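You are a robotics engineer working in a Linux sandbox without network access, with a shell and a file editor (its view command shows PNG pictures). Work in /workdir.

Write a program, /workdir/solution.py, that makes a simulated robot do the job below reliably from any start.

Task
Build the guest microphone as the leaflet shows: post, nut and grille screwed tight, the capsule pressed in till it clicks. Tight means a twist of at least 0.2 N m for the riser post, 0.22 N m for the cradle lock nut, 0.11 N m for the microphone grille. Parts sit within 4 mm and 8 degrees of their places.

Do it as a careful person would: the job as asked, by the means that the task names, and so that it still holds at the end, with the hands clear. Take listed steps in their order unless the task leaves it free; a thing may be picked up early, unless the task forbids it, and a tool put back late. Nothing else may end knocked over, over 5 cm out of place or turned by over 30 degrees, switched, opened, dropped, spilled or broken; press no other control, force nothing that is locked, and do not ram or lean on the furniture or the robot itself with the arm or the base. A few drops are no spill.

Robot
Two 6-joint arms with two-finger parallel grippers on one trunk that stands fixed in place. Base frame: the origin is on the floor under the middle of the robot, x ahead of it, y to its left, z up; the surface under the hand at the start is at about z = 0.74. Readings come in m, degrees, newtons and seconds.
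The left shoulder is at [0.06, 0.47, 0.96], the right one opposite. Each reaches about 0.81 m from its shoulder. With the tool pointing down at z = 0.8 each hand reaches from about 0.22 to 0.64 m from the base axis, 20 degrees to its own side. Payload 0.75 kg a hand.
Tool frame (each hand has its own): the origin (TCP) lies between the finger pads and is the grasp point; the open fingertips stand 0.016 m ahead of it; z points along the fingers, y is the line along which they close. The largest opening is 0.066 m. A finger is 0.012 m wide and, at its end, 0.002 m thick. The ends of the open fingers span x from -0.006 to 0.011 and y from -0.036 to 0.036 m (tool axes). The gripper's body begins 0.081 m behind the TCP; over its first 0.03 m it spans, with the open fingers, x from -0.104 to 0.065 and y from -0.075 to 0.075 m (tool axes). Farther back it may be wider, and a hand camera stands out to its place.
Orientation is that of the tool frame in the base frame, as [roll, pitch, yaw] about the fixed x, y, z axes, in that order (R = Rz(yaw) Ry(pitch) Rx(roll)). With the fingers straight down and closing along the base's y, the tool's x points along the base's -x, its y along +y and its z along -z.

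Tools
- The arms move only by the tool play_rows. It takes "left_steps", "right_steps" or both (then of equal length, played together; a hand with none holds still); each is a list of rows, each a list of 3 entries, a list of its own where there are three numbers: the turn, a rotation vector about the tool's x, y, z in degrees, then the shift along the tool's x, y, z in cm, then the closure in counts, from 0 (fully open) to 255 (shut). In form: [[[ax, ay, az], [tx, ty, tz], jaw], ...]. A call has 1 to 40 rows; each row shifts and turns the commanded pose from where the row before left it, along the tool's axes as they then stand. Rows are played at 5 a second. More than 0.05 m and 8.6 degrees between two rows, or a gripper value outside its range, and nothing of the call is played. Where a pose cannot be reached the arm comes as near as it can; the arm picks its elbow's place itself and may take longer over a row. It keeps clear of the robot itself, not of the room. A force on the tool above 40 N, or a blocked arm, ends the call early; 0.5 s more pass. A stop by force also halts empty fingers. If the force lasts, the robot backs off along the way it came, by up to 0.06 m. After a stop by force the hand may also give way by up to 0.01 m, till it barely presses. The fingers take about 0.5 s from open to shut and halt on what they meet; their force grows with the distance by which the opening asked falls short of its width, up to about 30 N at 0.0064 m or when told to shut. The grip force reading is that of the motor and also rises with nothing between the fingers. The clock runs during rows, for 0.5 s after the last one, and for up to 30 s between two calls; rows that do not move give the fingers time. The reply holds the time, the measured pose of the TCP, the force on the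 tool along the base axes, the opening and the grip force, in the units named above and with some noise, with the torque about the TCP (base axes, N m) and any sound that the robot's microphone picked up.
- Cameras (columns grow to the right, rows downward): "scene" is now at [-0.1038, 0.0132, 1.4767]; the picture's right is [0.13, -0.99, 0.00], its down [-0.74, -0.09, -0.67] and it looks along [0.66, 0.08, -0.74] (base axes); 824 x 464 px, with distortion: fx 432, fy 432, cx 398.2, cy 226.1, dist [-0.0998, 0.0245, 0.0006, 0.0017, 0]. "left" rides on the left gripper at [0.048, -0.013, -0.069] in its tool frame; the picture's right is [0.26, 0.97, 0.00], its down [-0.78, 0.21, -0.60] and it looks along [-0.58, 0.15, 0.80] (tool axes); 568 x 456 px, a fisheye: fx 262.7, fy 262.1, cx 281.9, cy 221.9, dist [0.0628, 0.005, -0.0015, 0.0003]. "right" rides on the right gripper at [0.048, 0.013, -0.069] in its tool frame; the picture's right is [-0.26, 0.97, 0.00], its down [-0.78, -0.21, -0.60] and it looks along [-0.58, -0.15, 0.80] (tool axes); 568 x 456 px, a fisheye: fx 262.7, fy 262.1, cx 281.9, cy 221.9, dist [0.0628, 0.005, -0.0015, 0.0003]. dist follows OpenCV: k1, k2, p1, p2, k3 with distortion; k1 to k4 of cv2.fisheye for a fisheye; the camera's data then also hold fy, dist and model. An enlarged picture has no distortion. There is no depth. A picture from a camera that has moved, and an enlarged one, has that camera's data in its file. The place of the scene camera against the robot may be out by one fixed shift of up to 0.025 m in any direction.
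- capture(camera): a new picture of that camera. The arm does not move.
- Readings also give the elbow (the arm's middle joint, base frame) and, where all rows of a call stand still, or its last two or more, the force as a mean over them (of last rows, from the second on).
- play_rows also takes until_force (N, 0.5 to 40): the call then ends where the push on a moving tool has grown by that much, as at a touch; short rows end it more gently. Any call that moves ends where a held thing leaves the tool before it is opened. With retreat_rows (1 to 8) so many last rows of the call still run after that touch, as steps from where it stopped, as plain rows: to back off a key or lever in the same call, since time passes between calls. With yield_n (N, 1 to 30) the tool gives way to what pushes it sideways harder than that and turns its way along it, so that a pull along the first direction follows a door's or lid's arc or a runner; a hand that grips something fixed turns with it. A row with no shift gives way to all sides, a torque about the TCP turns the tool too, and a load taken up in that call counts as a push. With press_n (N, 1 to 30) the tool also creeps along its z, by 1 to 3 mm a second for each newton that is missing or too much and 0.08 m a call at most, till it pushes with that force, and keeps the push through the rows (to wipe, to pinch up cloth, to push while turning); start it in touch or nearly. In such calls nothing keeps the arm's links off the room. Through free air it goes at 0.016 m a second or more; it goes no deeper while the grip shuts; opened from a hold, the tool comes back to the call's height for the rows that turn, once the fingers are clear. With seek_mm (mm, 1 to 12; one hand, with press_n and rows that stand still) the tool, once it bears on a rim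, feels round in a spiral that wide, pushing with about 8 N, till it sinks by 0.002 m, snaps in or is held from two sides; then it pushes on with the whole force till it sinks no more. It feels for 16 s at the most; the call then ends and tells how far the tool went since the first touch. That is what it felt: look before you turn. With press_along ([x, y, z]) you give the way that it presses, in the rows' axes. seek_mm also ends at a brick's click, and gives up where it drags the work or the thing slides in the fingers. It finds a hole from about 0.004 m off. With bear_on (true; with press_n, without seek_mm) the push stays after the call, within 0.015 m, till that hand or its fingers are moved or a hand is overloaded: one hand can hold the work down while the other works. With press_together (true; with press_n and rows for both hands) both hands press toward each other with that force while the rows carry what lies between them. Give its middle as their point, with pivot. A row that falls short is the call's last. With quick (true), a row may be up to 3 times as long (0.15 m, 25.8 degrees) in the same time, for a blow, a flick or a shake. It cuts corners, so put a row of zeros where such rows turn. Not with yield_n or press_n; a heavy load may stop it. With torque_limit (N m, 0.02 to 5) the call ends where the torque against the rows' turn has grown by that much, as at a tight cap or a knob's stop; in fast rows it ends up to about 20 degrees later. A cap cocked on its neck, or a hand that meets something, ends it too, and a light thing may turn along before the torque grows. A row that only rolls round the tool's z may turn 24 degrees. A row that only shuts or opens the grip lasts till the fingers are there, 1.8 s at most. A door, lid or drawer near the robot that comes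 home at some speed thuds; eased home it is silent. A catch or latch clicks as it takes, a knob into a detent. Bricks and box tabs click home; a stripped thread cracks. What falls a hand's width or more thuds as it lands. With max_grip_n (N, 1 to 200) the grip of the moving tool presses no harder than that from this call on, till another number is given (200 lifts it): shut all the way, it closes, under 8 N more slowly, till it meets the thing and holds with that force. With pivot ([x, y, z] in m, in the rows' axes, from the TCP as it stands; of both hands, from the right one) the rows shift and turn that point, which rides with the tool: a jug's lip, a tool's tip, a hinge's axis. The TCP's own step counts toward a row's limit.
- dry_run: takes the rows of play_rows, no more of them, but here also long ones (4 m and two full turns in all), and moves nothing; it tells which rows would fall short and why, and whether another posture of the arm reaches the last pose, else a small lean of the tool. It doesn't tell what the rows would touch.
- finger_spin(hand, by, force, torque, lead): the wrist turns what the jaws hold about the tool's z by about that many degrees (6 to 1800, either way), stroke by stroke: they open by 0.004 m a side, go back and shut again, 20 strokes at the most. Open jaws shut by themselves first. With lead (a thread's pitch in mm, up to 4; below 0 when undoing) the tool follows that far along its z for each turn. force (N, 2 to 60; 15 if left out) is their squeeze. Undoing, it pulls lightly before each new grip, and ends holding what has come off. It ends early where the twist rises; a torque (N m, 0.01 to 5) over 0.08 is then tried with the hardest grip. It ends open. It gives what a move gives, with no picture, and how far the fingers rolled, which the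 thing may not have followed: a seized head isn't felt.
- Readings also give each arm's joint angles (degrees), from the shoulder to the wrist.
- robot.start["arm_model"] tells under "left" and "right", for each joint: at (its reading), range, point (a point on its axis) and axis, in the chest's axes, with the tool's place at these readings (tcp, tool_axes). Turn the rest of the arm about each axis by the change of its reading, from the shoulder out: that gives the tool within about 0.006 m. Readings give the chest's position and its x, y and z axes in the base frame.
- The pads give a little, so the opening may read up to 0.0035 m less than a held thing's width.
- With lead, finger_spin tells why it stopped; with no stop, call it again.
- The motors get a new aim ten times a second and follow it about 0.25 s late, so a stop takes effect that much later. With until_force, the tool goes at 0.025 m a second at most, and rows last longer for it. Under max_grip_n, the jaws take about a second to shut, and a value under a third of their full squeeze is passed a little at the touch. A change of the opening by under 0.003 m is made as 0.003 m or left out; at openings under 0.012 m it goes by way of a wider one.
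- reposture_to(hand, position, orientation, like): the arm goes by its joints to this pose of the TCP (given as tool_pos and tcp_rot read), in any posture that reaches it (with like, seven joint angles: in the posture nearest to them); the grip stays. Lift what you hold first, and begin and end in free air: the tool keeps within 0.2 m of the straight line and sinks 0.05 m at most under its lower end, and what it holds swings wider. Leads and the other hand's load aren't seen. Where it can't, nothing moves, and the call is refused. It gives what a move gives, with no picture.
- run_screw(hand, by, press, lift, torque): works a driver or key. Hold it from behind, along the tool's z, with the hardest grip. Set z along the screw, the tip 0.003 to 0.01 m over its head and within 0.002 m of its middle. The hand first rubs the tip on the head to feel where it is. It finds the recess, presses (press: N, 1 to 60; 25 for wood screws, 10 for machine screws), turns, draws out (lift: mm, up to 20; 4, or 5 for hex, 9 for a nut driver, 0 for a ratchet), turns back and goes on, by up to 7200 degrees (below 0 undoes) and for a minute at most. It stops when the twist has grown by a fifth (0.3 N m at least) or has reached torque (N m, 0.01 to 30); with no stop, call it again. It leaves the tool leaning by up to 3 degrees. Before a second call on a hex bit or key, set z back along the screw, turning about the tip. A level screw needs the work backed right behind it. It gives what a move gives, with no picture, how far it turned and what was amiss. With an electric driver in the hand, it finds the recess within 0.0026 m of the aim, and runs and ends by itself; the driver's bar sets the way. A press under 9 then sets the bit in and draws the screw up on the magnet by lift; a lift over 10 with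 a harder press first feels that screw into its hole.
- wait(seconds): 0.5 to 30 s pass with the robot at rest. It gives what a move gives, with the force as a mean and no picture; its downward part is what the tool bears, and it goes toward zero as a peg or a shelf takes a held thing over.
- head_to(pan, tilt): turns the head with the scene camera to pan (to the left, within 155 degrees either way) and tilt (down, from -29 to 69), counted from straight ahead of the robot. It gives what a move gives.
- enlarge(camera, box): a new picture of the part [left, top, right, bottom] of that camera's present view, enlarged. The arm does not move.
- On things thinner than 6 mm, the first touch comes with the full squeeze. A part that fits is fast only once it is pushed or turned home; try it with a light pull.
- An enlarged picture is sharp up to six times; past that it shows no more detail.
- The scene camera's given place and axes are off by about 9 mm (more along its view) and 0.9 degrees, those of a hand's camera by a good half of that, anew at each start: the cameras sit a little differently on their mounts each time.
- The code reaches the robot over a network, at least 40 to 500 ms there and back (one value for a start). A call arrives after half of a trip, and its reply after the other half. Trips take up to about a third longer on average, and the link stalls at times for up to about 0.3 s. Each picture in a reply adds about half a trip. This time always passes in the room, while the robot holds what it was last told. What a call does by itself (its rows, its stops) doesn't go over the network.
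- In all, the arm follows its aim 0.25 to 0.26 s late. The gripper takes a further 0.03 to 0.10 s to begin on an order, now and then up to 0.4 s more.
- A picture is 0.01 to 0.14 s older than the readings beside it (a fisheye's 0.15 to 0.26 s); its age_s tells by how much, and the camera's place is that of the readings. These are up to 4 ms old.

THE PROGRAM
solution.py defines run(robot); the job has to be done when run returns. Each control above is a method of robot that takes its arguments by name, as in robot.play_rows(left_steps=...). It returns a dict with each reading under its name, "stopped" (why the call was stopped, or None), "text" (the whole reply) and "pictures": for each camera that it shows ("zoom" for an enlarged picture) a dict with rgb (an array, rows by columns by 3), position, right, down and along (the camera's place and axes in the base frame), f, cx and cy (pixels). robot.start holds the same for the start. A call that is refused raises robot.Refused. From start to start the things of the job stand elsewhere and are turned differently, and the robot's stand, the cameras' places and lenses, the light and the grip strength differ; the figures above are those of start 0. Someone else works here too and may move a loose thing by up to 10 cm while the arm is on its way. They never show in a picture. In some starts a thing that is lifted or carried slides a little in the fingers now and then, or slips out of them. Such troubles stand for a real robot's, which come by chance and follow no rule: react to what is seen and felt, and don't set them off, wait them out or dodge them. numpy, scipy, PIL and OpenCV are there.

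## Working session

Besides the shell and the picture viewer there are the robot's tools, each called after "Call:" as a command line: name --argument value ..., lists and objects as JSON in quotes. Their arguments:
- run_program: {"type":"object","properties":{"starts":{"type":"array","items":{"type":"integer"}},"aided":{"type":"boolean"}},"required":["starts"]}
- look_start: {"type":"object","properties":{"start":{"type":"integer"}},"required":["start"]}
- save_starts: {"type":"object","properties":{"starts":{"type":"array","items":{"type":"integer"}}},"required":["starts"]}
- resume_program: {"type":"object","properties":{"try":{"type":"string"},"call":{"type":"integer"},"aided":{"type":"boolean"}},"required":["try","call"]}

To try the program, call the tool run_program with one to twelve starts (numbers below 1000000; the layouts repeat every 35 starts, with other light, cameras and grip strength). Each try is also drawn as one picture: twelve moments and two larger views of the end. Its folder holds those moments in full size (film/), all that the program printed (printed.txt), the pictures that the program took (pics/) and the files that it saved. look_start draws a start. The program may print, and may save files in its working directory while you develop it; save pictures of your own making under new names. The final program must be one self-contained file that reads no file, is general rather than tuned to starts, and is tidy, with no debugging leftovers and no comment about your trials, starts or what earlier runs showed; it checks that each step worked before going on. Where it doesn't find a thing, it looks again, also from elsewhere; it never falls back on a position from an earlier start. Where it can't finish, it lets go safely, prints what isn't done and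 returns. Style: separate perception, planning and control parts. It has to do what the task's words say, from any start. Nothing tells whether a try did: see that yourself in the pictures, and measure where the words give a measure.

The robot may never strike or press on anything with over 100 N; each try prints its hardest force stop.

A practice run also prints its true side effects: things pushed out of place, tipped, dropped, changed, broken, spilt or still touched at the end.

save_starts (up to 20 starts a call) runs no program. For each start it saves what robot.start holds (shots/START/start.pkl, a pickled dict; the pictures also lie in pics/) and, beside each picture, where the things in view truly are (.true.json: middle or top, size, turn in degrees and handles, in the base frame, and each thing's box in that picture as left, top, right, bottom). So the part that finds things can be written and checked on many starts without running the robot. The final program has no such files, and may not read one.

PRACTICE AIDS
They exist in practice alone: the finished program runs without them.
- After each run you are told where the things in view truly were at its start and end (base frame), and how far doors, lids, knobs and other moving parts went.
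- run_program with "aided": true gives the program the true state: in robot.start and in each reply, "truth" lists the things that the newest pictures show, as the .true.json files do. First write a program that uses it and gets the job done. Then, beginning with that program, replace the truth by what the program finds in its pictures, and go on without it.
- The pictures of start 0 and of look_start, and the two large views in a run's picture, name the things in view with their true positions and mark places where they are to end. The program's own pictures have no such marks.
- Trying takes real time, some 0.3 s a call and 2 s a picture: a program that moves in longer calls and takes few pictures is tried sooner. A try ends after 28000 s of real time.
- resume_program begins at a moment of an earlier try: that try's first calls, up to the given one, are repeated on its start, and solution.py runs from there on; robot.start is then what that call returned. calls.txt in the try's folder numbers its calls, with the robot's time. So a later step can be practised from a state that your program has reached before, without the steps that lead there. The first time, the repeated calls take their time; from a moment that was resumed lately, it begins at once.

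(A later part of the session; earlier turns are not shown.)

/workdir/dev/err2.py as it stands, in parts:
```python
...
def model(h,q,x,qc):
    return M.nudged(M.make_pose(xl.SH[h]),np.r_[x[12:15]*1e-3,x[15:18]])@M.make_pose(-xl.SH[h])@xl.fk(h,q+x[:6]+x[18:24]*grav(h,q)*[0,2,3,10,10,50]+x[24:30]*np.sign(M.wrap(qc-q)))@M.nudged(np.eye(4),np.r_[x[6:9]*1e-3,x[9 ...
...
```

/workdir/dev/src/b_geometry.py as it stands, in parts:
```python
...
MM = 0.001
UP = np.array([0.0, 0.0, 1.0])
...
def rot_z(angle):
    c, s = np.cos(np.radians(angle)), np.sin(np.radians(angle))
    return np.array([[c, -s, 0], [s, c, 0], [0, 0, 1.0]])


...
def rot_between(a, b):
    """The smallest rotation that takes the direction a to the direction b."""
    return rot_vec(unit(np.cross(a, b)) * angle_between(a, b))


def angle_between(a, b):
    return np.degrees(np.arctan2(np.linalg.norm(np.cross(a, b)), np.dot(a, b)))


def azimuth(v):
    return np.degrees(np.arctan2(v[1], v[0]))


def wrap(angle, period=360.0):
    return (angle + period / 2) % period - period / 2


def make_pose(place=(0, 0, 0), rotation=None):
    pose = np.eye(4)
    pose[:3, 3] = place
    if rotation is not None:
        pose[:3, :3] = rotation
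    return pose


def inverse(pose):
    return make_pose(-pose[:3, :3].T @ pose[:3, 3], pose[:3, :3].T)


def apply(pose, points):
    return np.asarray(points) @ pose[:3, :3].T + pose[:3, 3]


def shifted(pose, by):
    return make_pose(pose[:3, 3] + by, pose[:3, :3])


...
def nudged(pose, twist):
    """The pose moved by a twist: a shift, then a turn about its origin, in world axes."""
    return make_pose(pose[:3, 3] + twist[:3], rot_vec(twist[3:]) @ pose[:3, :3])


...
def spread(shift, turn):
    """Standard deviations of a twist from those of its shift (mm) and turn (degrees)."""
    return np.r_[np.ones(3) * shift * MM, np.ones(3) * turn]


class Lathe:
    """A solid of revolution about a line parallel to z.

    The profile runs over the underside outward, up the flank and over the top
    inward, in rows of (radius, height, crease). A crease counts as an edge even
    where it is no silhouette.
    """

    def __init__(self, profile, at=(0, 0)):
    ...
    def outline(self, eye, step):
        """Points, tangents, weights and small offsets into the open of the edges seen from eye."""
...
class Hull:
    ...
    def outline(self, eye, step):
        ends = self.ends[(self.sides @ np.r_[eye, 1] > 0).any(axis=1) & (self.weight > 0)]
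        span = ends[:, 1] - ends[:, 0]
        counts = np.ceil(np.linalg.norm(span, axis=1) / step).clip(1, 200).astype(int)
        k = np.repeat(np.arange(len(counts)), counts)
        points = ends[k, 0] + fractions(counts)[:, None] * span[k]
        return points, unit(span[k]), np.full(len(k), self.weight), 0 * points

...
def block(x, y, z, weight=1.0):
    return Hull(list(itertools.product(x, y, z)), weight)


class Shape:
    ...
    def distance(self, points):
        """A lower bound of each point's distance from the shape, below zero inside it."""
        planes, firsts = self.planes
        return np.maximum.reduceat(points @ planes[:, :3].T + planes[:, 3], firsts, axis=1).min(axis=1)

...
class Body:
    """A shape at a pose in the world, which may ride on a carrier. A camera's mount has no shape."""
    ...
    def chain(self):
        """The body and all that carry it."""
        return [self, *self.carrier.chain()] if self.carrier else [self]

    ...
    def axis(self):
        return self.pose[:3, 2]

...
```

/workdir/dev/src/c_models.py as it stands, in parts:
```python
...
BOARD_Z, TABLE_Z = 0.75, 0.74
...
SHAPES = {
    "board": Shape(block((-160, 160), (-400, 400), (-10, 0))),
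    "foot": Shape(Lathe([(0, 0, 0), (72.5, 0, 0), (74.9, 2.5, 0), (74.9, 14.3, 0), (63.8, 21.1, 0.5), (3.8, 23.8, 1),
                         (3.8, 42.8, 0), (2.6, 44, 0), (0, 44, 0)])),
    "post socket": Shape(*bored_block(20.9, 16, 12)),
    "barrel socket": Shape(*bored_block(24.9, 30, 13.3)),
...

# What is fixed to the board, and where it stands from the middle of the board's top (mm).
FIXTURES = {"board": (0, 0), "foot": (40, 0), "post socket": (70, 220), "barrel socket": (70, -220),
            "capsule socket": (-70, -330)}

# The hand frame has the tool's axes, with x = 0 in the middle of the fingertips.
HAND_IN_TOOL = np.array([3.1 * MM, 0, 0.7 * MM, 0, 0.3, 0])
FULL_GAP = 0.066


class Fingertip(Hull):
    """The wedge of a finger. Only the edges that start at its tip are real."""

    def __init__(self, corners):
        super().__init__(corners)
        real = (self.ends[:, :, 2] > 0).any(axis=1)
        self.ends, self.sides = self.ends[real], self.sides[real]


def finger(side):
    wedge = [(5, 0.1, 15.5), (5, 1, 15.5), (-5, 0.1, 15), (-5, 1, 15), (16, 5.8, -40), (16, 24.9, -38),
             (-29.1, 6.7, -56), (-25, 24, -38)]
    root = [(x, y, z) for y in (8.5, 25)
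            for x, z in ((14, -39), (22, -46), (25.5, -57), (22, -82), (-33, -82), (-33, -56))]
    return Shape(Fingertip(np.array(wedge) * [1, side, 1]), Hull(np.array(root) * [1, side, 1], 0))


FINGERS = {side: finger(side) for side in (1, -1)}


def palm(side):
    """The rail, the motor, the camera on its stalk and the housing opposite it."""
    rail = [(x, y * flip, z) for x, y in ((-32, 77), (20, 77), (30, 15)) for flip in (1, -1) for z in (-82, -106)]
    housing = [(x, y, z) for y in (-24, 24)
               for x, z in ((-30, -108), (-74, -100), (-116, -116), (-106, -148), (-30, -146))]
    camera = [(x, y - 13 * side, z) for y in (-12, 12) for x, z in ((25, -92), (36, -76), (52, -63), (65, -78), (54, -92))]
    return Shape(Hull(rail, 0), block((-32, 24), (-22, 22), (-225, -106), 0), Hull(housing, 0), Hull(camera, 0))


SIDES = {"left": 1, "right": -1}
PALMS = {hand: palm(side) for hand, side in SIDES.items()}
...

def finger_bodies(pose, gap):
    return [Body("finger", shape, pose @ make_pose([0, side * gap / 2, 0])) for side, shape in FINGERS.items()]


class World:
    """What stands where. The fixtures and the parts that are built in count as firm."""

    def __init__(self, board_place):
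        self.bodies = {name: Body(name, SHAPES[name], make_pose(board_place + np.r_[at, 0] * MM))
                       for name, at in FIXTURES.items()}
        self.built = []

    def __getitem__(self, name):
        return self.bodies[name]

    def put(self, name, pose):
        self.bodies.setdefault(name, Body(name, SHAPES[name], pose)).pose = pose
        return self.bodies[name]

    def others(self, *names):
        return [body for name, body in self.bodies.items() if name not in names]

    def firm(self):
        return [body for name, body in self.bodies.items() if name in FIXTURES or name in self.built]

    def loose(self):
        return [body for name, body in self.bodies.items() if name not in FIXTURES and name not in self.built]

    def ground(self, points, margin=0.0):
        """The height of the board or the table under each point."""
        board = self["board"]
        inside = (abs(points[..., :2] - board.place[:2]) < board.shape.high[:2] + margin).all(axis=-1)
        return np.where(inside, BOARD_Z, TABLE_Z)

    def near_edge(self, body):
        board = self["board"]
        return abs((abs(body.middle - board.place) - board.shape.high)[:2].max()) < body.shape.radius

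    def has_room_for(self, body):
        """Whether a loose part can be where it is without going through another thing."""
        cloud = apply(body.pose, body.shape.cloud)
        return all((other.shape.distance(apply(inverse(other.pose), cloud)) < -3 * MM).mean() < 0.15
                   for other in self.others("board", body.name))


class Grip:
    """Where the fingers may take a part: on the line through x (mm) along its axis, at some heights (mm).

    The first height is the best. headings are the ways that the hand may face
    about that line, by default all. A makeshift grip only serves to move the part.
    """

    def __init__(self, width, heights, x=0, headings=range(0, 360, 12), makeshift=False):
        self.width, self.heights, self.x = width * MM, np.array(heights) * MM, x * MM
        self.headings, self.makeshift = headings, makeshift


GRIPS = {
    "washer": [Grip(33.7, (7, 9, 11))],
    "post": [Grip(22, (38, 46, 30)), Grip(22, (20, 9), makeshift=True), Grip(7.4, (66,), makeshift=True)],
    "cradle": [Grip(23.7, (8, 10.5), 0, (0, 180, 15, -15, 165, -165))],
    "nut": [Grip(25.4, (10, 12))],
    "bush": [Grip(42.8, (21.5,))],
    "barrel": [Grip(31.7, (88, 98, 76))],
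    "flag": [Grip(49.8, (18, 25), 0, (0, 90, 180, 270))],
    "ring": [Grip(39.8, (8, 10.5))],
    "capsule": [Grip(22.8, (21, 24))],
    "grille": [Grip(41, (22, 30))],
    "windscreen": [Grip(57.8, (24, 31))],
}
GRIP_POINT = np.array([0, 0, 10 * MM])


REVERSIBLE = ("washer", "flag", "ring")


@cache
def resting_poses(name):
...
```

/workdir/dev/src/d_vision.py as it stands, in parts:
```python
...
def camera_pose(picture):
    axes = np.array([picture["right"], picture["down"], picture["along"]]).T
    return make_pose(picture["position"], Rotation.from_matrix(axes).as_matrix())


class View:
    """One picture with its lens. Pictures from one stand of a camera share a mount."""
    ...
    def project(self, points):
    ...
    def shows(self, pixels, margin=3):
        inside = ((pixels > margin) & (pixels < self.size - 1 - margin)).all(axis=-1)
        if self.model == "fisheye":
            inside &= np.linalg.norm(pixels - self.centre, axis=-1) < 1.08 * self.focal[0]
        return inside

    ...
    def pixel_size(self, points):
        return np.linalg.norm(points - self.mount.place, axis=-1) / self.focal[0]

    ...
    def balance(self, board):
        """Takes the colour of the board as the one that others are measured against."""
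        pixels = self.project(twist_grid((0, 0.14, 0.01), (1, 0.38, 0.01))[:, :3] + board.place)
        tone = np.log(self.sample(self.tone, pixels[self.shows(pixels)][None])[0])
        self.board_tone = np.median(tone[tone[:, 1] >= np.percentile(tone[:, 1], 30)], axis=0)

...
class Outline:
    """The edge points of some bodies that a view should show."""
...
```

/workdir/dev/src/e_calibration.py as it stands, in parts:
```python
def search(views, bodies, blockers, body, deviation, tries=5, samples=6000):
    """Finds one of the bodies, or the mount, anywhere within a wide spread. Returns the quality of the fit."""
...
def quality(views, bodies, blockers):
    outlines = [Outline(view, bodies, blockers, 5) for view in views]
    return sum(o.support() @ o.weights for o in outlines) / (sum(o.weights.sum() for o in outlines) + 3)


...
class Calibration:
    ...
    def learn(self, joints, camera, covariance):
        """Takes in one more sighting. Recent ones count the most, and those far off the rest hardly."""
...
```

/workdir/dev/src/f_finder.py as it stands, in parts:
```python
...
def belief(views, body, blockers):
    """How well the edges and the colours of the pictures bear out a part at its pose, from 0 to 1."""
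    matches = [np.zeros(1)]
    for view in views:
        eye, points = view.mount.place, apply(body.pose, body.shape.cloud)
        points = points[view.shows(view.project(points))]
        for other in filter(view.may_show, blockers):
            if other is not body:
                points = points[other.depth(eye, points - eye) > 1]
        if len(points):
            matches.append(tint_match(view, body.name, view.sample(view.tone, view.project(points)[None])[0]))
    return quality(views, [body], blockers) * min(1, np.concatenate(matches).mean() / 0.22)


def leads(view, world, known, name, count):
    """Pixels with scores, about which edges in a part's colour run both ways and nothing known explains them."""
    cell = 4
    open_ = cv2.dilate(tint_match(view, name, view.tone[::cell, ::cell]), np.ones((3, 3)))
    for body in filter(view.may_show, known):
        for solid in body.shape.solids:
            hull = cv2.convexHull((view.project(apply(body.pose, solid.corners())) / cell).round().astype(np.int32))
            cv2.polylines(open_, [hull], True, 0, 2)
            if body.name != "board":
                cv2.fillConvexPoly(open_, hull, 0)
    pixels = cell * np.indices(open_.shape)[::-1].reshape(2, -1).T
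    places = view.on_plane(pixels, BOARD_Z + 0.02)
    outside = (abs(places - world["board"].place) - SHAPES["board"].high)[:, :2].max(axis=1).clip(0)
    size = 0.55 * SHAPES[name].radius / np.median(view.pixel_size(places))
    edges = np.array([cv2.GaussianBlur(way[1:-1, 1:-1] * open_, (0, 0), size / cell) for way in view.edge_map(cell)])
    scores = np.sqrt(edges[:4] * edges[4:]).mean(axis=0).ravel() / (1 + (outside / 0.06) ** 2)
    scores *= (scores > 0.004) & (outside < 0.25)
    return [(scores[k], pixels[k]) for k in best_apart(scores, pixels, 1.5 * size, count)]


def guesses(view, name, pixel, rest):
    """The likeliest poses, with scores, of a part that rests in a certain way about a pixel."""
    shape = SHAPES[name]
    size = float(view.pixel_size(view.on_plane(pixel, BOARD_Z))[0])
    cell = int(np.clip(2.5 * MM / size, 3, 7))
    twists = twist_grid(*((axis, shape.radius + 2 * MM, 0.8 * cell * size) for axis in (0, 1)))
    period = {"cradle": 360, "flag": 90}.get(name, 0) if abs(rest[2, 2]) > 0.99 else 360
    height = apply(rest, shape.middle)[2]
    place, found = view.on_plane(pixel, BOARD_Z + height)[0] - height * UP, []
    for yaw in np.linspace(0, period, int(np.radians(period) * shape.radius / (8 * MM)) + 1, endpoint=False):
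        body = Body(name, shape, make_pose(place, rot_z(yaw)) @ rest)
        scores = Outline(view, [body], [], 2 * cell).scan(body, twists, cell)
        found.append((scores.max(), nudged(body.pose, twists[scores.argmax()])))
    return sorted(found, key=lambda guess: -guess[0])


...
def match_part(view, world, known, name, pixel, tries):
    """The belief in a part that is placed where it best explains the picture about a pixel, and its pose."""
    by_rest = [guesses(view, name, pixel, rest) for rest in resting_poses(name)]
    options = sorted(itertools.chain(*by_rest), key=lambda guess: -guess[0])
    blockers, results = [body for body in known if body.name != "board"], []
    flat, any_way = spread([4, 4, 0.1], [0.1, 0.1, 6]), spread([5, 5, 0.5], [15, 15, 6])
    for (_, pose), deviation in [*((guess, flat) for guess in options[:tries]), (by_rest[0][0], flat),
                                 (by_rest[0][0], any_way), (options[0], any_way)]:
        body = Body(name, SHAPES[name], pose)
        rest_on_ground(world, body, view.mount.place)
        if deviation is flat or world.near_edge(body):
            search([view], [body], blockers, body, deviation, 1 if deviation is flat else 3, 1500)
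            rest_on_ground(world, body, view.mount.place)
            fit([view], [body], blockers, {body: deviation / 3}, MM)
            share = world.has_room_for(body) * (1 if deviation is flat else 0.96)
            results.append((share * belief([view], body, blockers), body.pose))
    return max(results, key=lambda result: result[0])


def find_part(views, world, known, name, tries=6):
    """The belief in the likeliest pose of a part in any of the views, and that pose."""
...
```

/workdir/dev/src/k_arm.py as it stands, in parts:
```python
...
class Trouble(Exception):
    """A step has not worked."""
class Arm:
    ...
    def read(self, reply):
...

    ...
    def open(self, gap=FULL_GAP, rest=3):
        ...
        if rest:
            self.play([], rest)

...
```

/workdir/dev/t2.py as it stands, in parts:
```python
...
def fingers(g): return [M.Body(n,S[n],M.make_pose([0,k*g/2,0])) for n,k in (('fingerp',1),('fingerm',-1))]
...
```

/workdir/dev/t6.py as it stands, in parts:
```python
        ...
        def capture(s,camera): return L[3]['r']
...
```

View /workdir/dev/v/a.png

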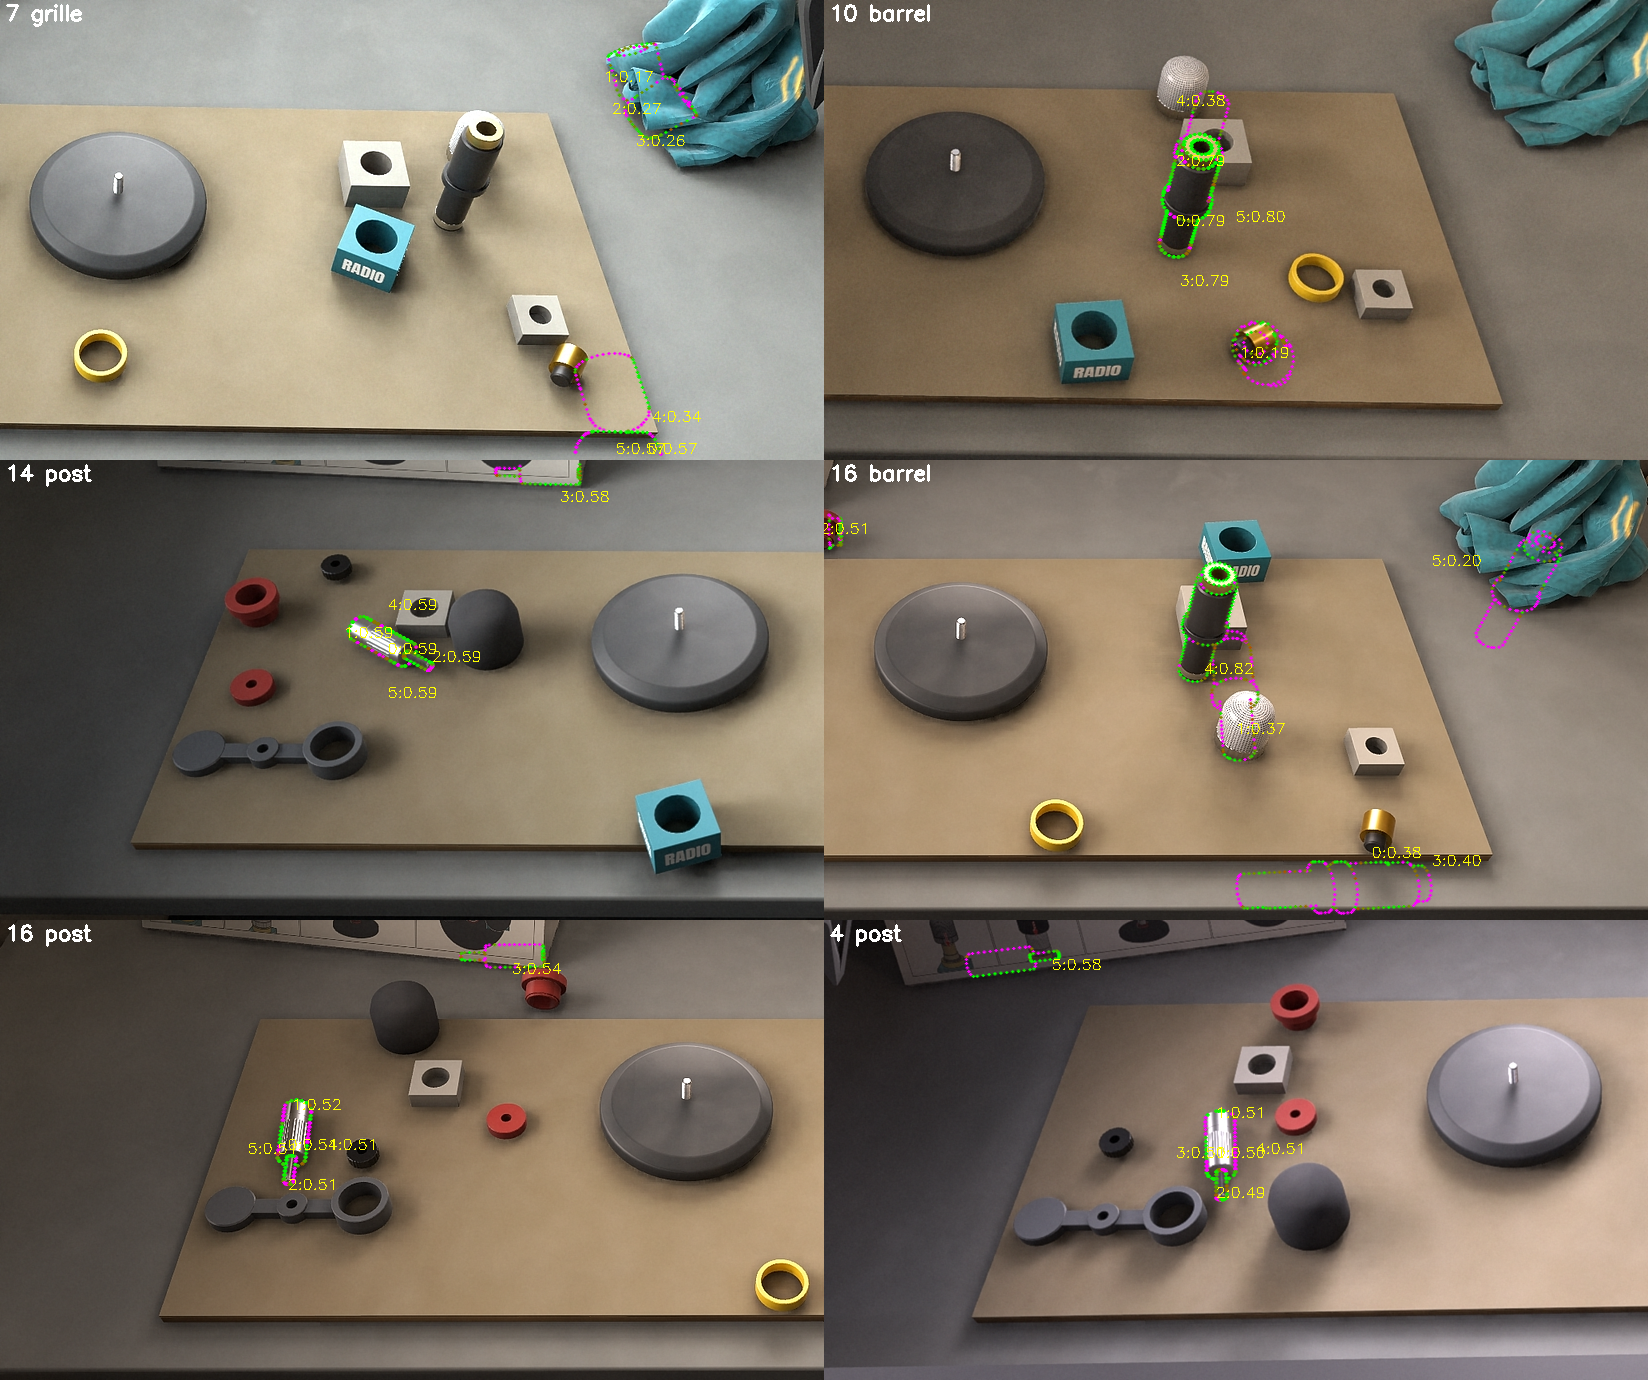

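```bash
cd /workdir/dev; export OPENBLAS_NUM_THREADS=1
grep -h '#' ../runs/0[12]*/dbg.txt | sed 's/.*play_rows//; s/[0-9.]\+/N/g' | sort | uniq -c | sort -rn | head -12
python3 - <<'E'
def sub(f,a,b):
    s=open(f).read(); assert s.count(a)==1,(f,a,s.count(a)); open(f,'w').write(s.replace(a,b))
f='src/f_finder.py'
sub(f,'''    outside = (abs(places - world["board"].place) - SHAPES["board"].high)[:, :2].max(axis=1).clip(0)
''','''    outside = world.outside(places).clip(0)
''')
sub(f,"1.5 * size, count","2.2 * size, count")
sub(f,'''        if deviation is flat or world.near_edge(body):''','''        if deviation is flat or abs(world.outside(body.middle)) < body.shape.radius:''')
sub(f,'''            share = world.has_room_for(body) * (1 if deviation is flat else 0.96)
''','''            share = view.shows(view.project(apply(body.pose, body.shape.corners))).mean() * world.likelihood(body)
''')
f='src/c_models.py'
s=open(f).read()
a=s.index('# What is fixed to the board'); b=s.index('# The hand frame has')
s=s[:a]+'''# What is fixed to the board, and where it stands from the middle of the board's top (mm).
FIXTURES = {"board": (0, 0), "post socket": (70, 220), "barrel socket": (70, -220), "capsule socket": (-70, -330)}


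class Part:
    """How a part is built in.

    Its seat is at a place on its base. Above the seat, it hangs clear of all
    else from the height clear on, fits closely below the height guide, and a
    thread or a catch holds it up at the height stop. twist makes it tight (N m).
    """

    def __init__(self, base, place, clear, guide=None, stop=0, twist=0):
        self.base, self.place, self.twist = base, np.array(place) * MM, twist
        self.clear, self.guide, self.stop = clear * MM, (guide or clear) * MM, stop * MM


# The parts in the order of the leaflet.
PARTS = {
    "washer": Part("foot", (0, 0, 23.5), 20.5),
    "post": Part("foot", (0, 0, 32.5), 11.5, stop=5.5, twist=0.2),
    "cradle": Part("post", (0, 0, 56), 25),
    "nut": Part("post", (0, 0, 67), 14, stop=8, twist=0.22),
    "bush": Part("cradle", (56, 0, 2), 16),
    "barrel": Part("bush", (0, 0, -29), 54),
    "flag": Part("barrel", (0, 0, 62), 56, 46.3),
    "ring": Part("barrel", (0, 0, 94), 24, 14.3),
    "capsule": Part("barrel", (0, 0, 109.2), 8.8, stop=3),
    "grille": Part("barrel", (0, 0, 108.3), 29.9, 9.7, stop=4, twist=0.11),
    "windscreen": Part("grille", (0, 0, 4), 43, 32),
}
PITCH = 1.25 * MM
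CRADLE_YAW = -90.0

# The parts whose turn about their axis matters, with the angle after which they look the same.
PERIODS = {"cradle": 360, "flag": 90}
REVERSIBLE = ("washer", "flag", "ring")

'''+s[b:]
s=s.replace('''REVERSIBLE = ("washer", "flag", "ring")


@cache''','''@cache''')
a=s.index('class World'); b=s.index('class Grip')
s=s[:a]+'''class World:
    """What stands where. A part that is built in rides on its base, and so all of them on the foot."""

    def __init__(self, board_place):
        self.bodies = {name: Body(name, SHAPES[name], make_pose(board_place + np.r_[at, 0] * MM))
                       for name, at in FIXTURES.items()}
        self.built = []

    def __getitem__(self, name):
        return self.bodies[name]

    def __contains__(self, name):
        return name in self.bodies

    def put(self, name, pose):
        self.bodies[name] = Body(name, SHAPES[name], pose)

    def forget(self, name):
        self.bodies.pop(name, None)

    def others(self, *names):
        return [body for name, body in self.bodies.items() if name not in names]

    def outside(self, points):
        """How far each point lies beyond the edge of the board."""
        board = self["board"]
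        return (abs(points - board.place) - board.shape.high)[..., :2].max(axis=-1)

    def ground(self, points, margin=0.0):
        """The height of the board or the table under each point."""
        return np.where(self.outside(points) < margin, BOARD_Z, TABLE_Z)

    def likelihood(self, body):
        """How readily a loose part is believed to lie as it does: upright, on the board and in no other thing."""
        cloud = apply(body.pose, body.shape.cloud)
        if any((other.shape.distance(apply(inverse(other.pose), cloud)) < -3 * MM).mean() > 0.15
               for other in self.others("board", body.name)):
            return 0.0
        odd = 0.03 * (body.axis[2] < 0.999) + 0.05 * (body.axis[2] < -0.2)
        return (1 - odd) / (1 + (max(self.outside(body.middle), 0) / 0.16) ** 2)

    def seat(self, name):
        """The pose in which a part belongs."""
        base = self[PARTS[name].base]
        yaw = azimuth(self["cradle"].pose[:, 0]) if name == "flag" else CRADLE_YAW
        return make_pose(apply(base.pose, PARTS[name].place), rot_between(UP, base.axis) @ rot_z(yaw))

    def misfit(self, name):
        """How a part lies against its seat: sideways, in height, in tilt and in its turn about the axis."""
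        local = inverse(self.seat(name)) @ self[name].pose
        middle = apply(local, SHAPES[name].middle * UP)
        turn = wrap(azimuth(local[:, 0]), PERIODS[name]) if name in PERIODS else 0.0
        return np.hypot(middle[0], middle[1]), local[2, 3], angle_between(local[:3, 2], UP), turn

    def engaged(self, name):
        """Whether a part stands straight on the way to its seat, and far enough along it to be guided."""
        sideways, height, tilt, _ = self.misfit(name)
        return sideways < 3 * MM and tilt < 5 and -3 * MM < height < PARTS[name].guide - 2.5 * MM

    def play(self):
        """The spreads of the things in the microphone that can shift or turn without a hand on them."""
        play = {"foot": spread([2, 2, 0.01], 0.001), "cradle": spread(0.05, [0.2, 0.2, 2]),
                "bush": spread([0.6, 0.6, 0.1], 0.1), "barrel": spread([0.8, 0.8, 0.2], [0.8, 0.8, 0.01]),
                "flag": spread([0.3, 0.3, 0.1], [0.1, 0.1, 2])}
        return {self[name]: play[name] for name in play if name in self.built or name == "foot" and name in self}


'''+s[b:]
a=s.index('class Grip'); b=s.index('GRIP_POINT =')
s=s[:a]+'''class Grip:
    """Where the fingers may take a part: on the line through x (mm) along its axis, at some heights (mm).

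    The first height is the best. headings are the ways that the hand may face
    about that line, by default all. A makeshift grip only serves to move the part.
    A soft part is only pinched, by so many millimetres.
    """

    def __init__(self, width, heights, x=0, headings=range(0, 360, 12), makeshift=False, pinch=0):
        self.width, self.heights, self.x = width * MM, np.array(heights) * MM, x * MM
        self.headings, self.makeshift, self.pinch = headings, makeshift, pinch * MM


GRIPS = {
    "washer": [Grip(33.7, (7, 9, 11), pinch=3)],
    "post": [Grip(22, (38, 46, 30)), Grip(22, (20, 9), makeshift=True), Grip(7.4, (66,), makeshift=True)],
    "cradle": [Grip(23.7, (8, 10.5), 0, (0, 180, 15, -15, 165, -165))],
    "nut": [Grip(25.4, (10, 12))],
    "bush": [Grip(42.8, (21.5,), pinch=3)],
    "barrel": [Grip(31.7, (88, 98, 76))],
    "flag": [Grip(49.8, (18, 25), 0, (0, 90, 180, 270))],
    "ring": [Grip(39.8, (8, 10.5))],
    "capsule": [Grip(22.8, (21, 24))],
    "grille": [Grip(41, (22, 30))],
    "windscreen": [Grip(57.8, (24, 31), pinch=4)],
}
# The grips by which a part that is built in is swivelled about its axis.
SWIVEL_GRIPS = {"cradle": [Grip(44.8, (12,), 56), Grip(40, (6,), -50)], "flag": GRIPS["flag"]}
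'''+s[b:]
s=s.replace('''def finger_bodies(pose, gap):
    return [Body("finger", shape, pose @ make_pose([0, side * gap / 2, 0])) for side, shape in FINGERS.items()]''','''def finger_bodies(pose, gap, carrier=None):
    return [Body("finger", shape, pose @ make_pose([0, side * gap / 2, 0]), carrier) for side, shape in FINGERS.items()]''')
open(f,'w').write(s)
sub('src/f_finder.py','''{"cradle": 360, "flag": 90}.get(name, 0)''','PERIODS.get(name, 0)')
sub('src/b_geometry.py','''class Lathe:''','''def spread_about(frame, origin, deviation):
    """The covariance of a twist about an origin, from its standard deviations in another frame."""
    axes = frame[:3, :3]
    lever = np.radians(np.cross(axes.T, origin - frame[:3, 3])).T
    root = np.block([[axes, lever], [0 * axes, axes]]) * deviation
    return root @ root.T


class Lathe:''')
E
cat > src/g_sight.py <<'E'


# =============================================================================
# Perception: the cameras
# =============================================================================

SURE, LIKELY = 0.62, 0.47


class Sight:
    """Takes pictures and keeps the world, the cameras' stands and the arms' calibrations true to them."""

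    def __init__(self, robot, arms):
        self.robot, self.arms = robot, arms
        self.world = self.overview = None
        self.wholes = {hand: View(robot.start["pictures"][hand], arm.eye) for hand, arm in arms.items()}

    def blockers(self):
        return self.world.others("board") + [body for arm in self.arms.values() for body in arm.bodies()]

    def enlarged(self, camera, whole, point, radius):
        """An enlarged view of a ball about a point."""
        aspect = whole.size / whole.size.min() if camera == "scene" else np.ones(2)
        half = np.clip(radius / whole.pixel_size(point), whole.size.min() / 12, whole.size.min() / 2.2) * aspect
        middle = np.clip(whole.project(point), half, whole.size - half)
        box = np.r_[middle - half, middle + half].round().astype(int).tolist()
        return View(self.robot.enlarge(camera=camera, box=box)["pictures"]["zoom"], whole.mount, whole.board_tone)

    def from_head(self, point, radius):
        return self.enlarged("scene", self.overview, point, radius)

    def from_hand(self, arm):
        return View(self.robot.capture(camera=arm.hand)["pictures"][arm.hand], arm.eye, self.wholes[arm.hand].board_tone)

    def halves(self):
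        """Two views from the head that cover the board and the table about it."""
        return [self.from_head(self.world["board"].place + [0.015, y, 0.01], 0.21) for y in (0.22, -0.22)]

    def find_board(self):
        """Pins the world to the board, and finds the true stand of the scene camera in it."""
        picture = self.robot.capture(camera="scene")["pictures"]["scene"]
        head = Body("scene camera", None, camera_pose(picture))
        self.overview = View(picture, head)
        middle = np.array([0.46, 0.03, BOARD_Z])
        best = search([self.overview], World(middle).others(), [], head, spread([45, 45, 12], 0.7), 12)
        shift = (picture["position"] - head.place) * [1, 1, 0]
        self.world, head.pose = World(middle + shift), shifted(head.pose, shift)
        if best < LIKELY:
            raise Trouble("the parts board is not seen")
        self.overview.balance(self.world["board"])
        views = self.halves()
        fit([*views, self.overview], self.world.others(), [], {head: spread(10, 1)}, 3 * MM)
        return views

    def find_camera(self, arm):
        """Measures where a camera sits on its hand, from the edges of the open fingers."""
        picture = self.robot.capture(camera=arm.hand)["pictures"][arm.hand]
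        nominal = inverse(nudged(np.eye(4), HAND_IN_TOOL)) @ inverse(arm.tool) @ camera_pose(picture)
        whole = View(picture, Body("camera", None, nominal))
        views = [whole, self.enlarged(arm.hand, whole, np.array([0, 0, -0.005]), 0.05)]
        best = search(views, finger_bodies(np.eye(4), arm.gap), [], whole.mount, spread(4, 0.4))
        arm.model.camera = whole.mount.pose
        arm.update()
        self.wholes[arm.hand] = View(picture, arm.eye)
        self.wholes[arm.hand].balance(self.world["board"])
        return best

    def survey(self, names, views, level=LIKELY):
        """Looks for things anywhere in some views, and from the head more closely where it sees one."""
        for name in names:
            known = [self.world["board"], *self.blockers()]
            best, pose = find_part(views, self.world, known, name)
            if best > 0.3 and views[0].mount is self.overview.mount:
                middle = apply(pose, SHAPES[name].middle)
                view = self.from_head(middle, max(0.07, SHAPES[name].radius))
                best, pose = match_part(view, self.world, known, name, view.project(middle), 5)
            if best > level:
                self.world.put(name, pose)

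    def locate(self, arm):
        """Learns from a picture where an arm's camera stands. Returns the view, or None if it is not made out."""
        view = self.from_hand(arm)
        doubt, expected = 4 * arm.model.doubt(arm.joints), arm.eye.pose
        landmarks, blockers = [body for body in self.world.others() if body is not arm.held], self.blockers()
        reach = np.sqrt(doubt[:3, :3].trace() + doubt[3:, 3:].trace() * np.radians(0.2) ** 2)
        if reach > 6 * MM:
            search([view], landmarks, blockers, arm.eye, doubt / 3)
        spreads = fit([view], landmarks, blockers, {arm.eye: doubt}, np.clip(reach, 2 * MM, 4 * MM),
                      priors={arm.eye: expected})
        made_out = quality([view], landmarks, blockers) > 0.4
        view.mount = Body("camera", None, arm.eye.pose)
        if made_out:
            arm.model.learn(arm.joints, arm.eye.pose, spreads[arm.eye])
        arm.update()
        return view if made_out else None

    def examine(self, arm, body, near, wide, watched=True):
        """Measures a thing and the microphone, with an arm's camera and, if watched, that of the other one.

        The thing should lie within the spread near; else it is sought within the
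        spread wide. Returns the belief in what is found.
        """
        views, eyes = [self.from_hand(arm)], [arm]
        for other in self.arms.values():
            whole = self.wholes[other.hand]
            if watched and other is not arm and whole.shows(whole.project(body.middle), 20):
                views.insert(0, self.enlarged(other.hand, whole, body.middle - 0.012 * UP, body.shape.radius + 0.035))
                eyes.append(other)
        bodies, blockers = self.world.others(), self.blockers()
        free = {**{each.eye: 4 * each.model.doubt(each.joints) for each in eyes}, **self.world.play(), body: near}
        priors = {each: each.offset for each in free}
        spreads = fit(views, bodies, blockers, free, 3 * MM, priors=priors)
        doubtful = [(each, deviation) for each, deviation in {**self.far_play(), body: wide}.items()
                    if self.is_doubtful(views, each, SURE if each is body else LIKELY)]
        for each, deviation in doubtful:
            self.seek(views, each, deviation, priors[each])
            priors[each] = each.offset
        if doubtful:
            spreads = fit(views, bodies, blockers, free, 1.5 * MM, priors=priors)
        best = belief(views, body, blockers)
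        if quality(views[-1:], bodies, blockers) > 0.45:
            arm.model.learn(arm.joints, arm.eye.pose, spreads[arm.eye])
        for each in eyes:
            each.update(keep_load=True)
        return best

    def far_play(self):
        """How far a knock may have moved the foot and the cradle."""
        play = {"foot": spread([7, 7, 0.01], 0.001), "cradle": spread(0.01, [0.01, 0.01, 10])}
        return {body: play[body.name] for body in self.world.play() if body.name in play}

    def is_doubtful(self, views, body, level):
        """Whether any view that shows a fair share of a thing fails to bear it out."""
        outlines = [Outline(view, [body], self.blockers(), 5) for view in views]
        return any(outline.weights.sum() > 15 and outline.quality() < level for outline in outlines)

    def seek(self, views, body, deviation, prior):
        """Searches each view for a thing about its prior offset, and leaves it where they all bear it out best."""
        bodies, blockers = [each for each in self.world.others() if body in each.chain()], self.blockers()
        found = [(quality(views, bodies, blockers) + 0.02, body.offset)]
        for first in range(len(views)):
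            body.offset = prior
            found.append((search(views[first:] + views[:first], bodies, blockers, body, deviation, 4), body.offset))
        body.offset = max(found, key=lambda entry: entry[0])[1]
E
```

```text
      3  ['stopped in row N (left hand): the held thing left the tool; the commanded pose is now the measured one']
      1  ['stops so far: N, the hardest at N N', 'stopped in row N (left hand): the force on the tool passed its limit at N N (the readings are from after the stop); the commanded pose is now the measured one']
      1  ['stopped in row N (right hand): the torque grew by the amount asked; the commanded pose is now the measured one']
      1  ['heard: thud']
      1    # N finger_spin ['fingers rolled: N', 'strokes: N']
      1    # N finger_spin ['fingers rolled: N', 'strokes: N', 'stopped: the twist at the wrist rose to the torque asked for']
      1    # N finger_spin ['fingers rolled: N', 'strokes: N', 'stopped: the grip shut on nothing']
```

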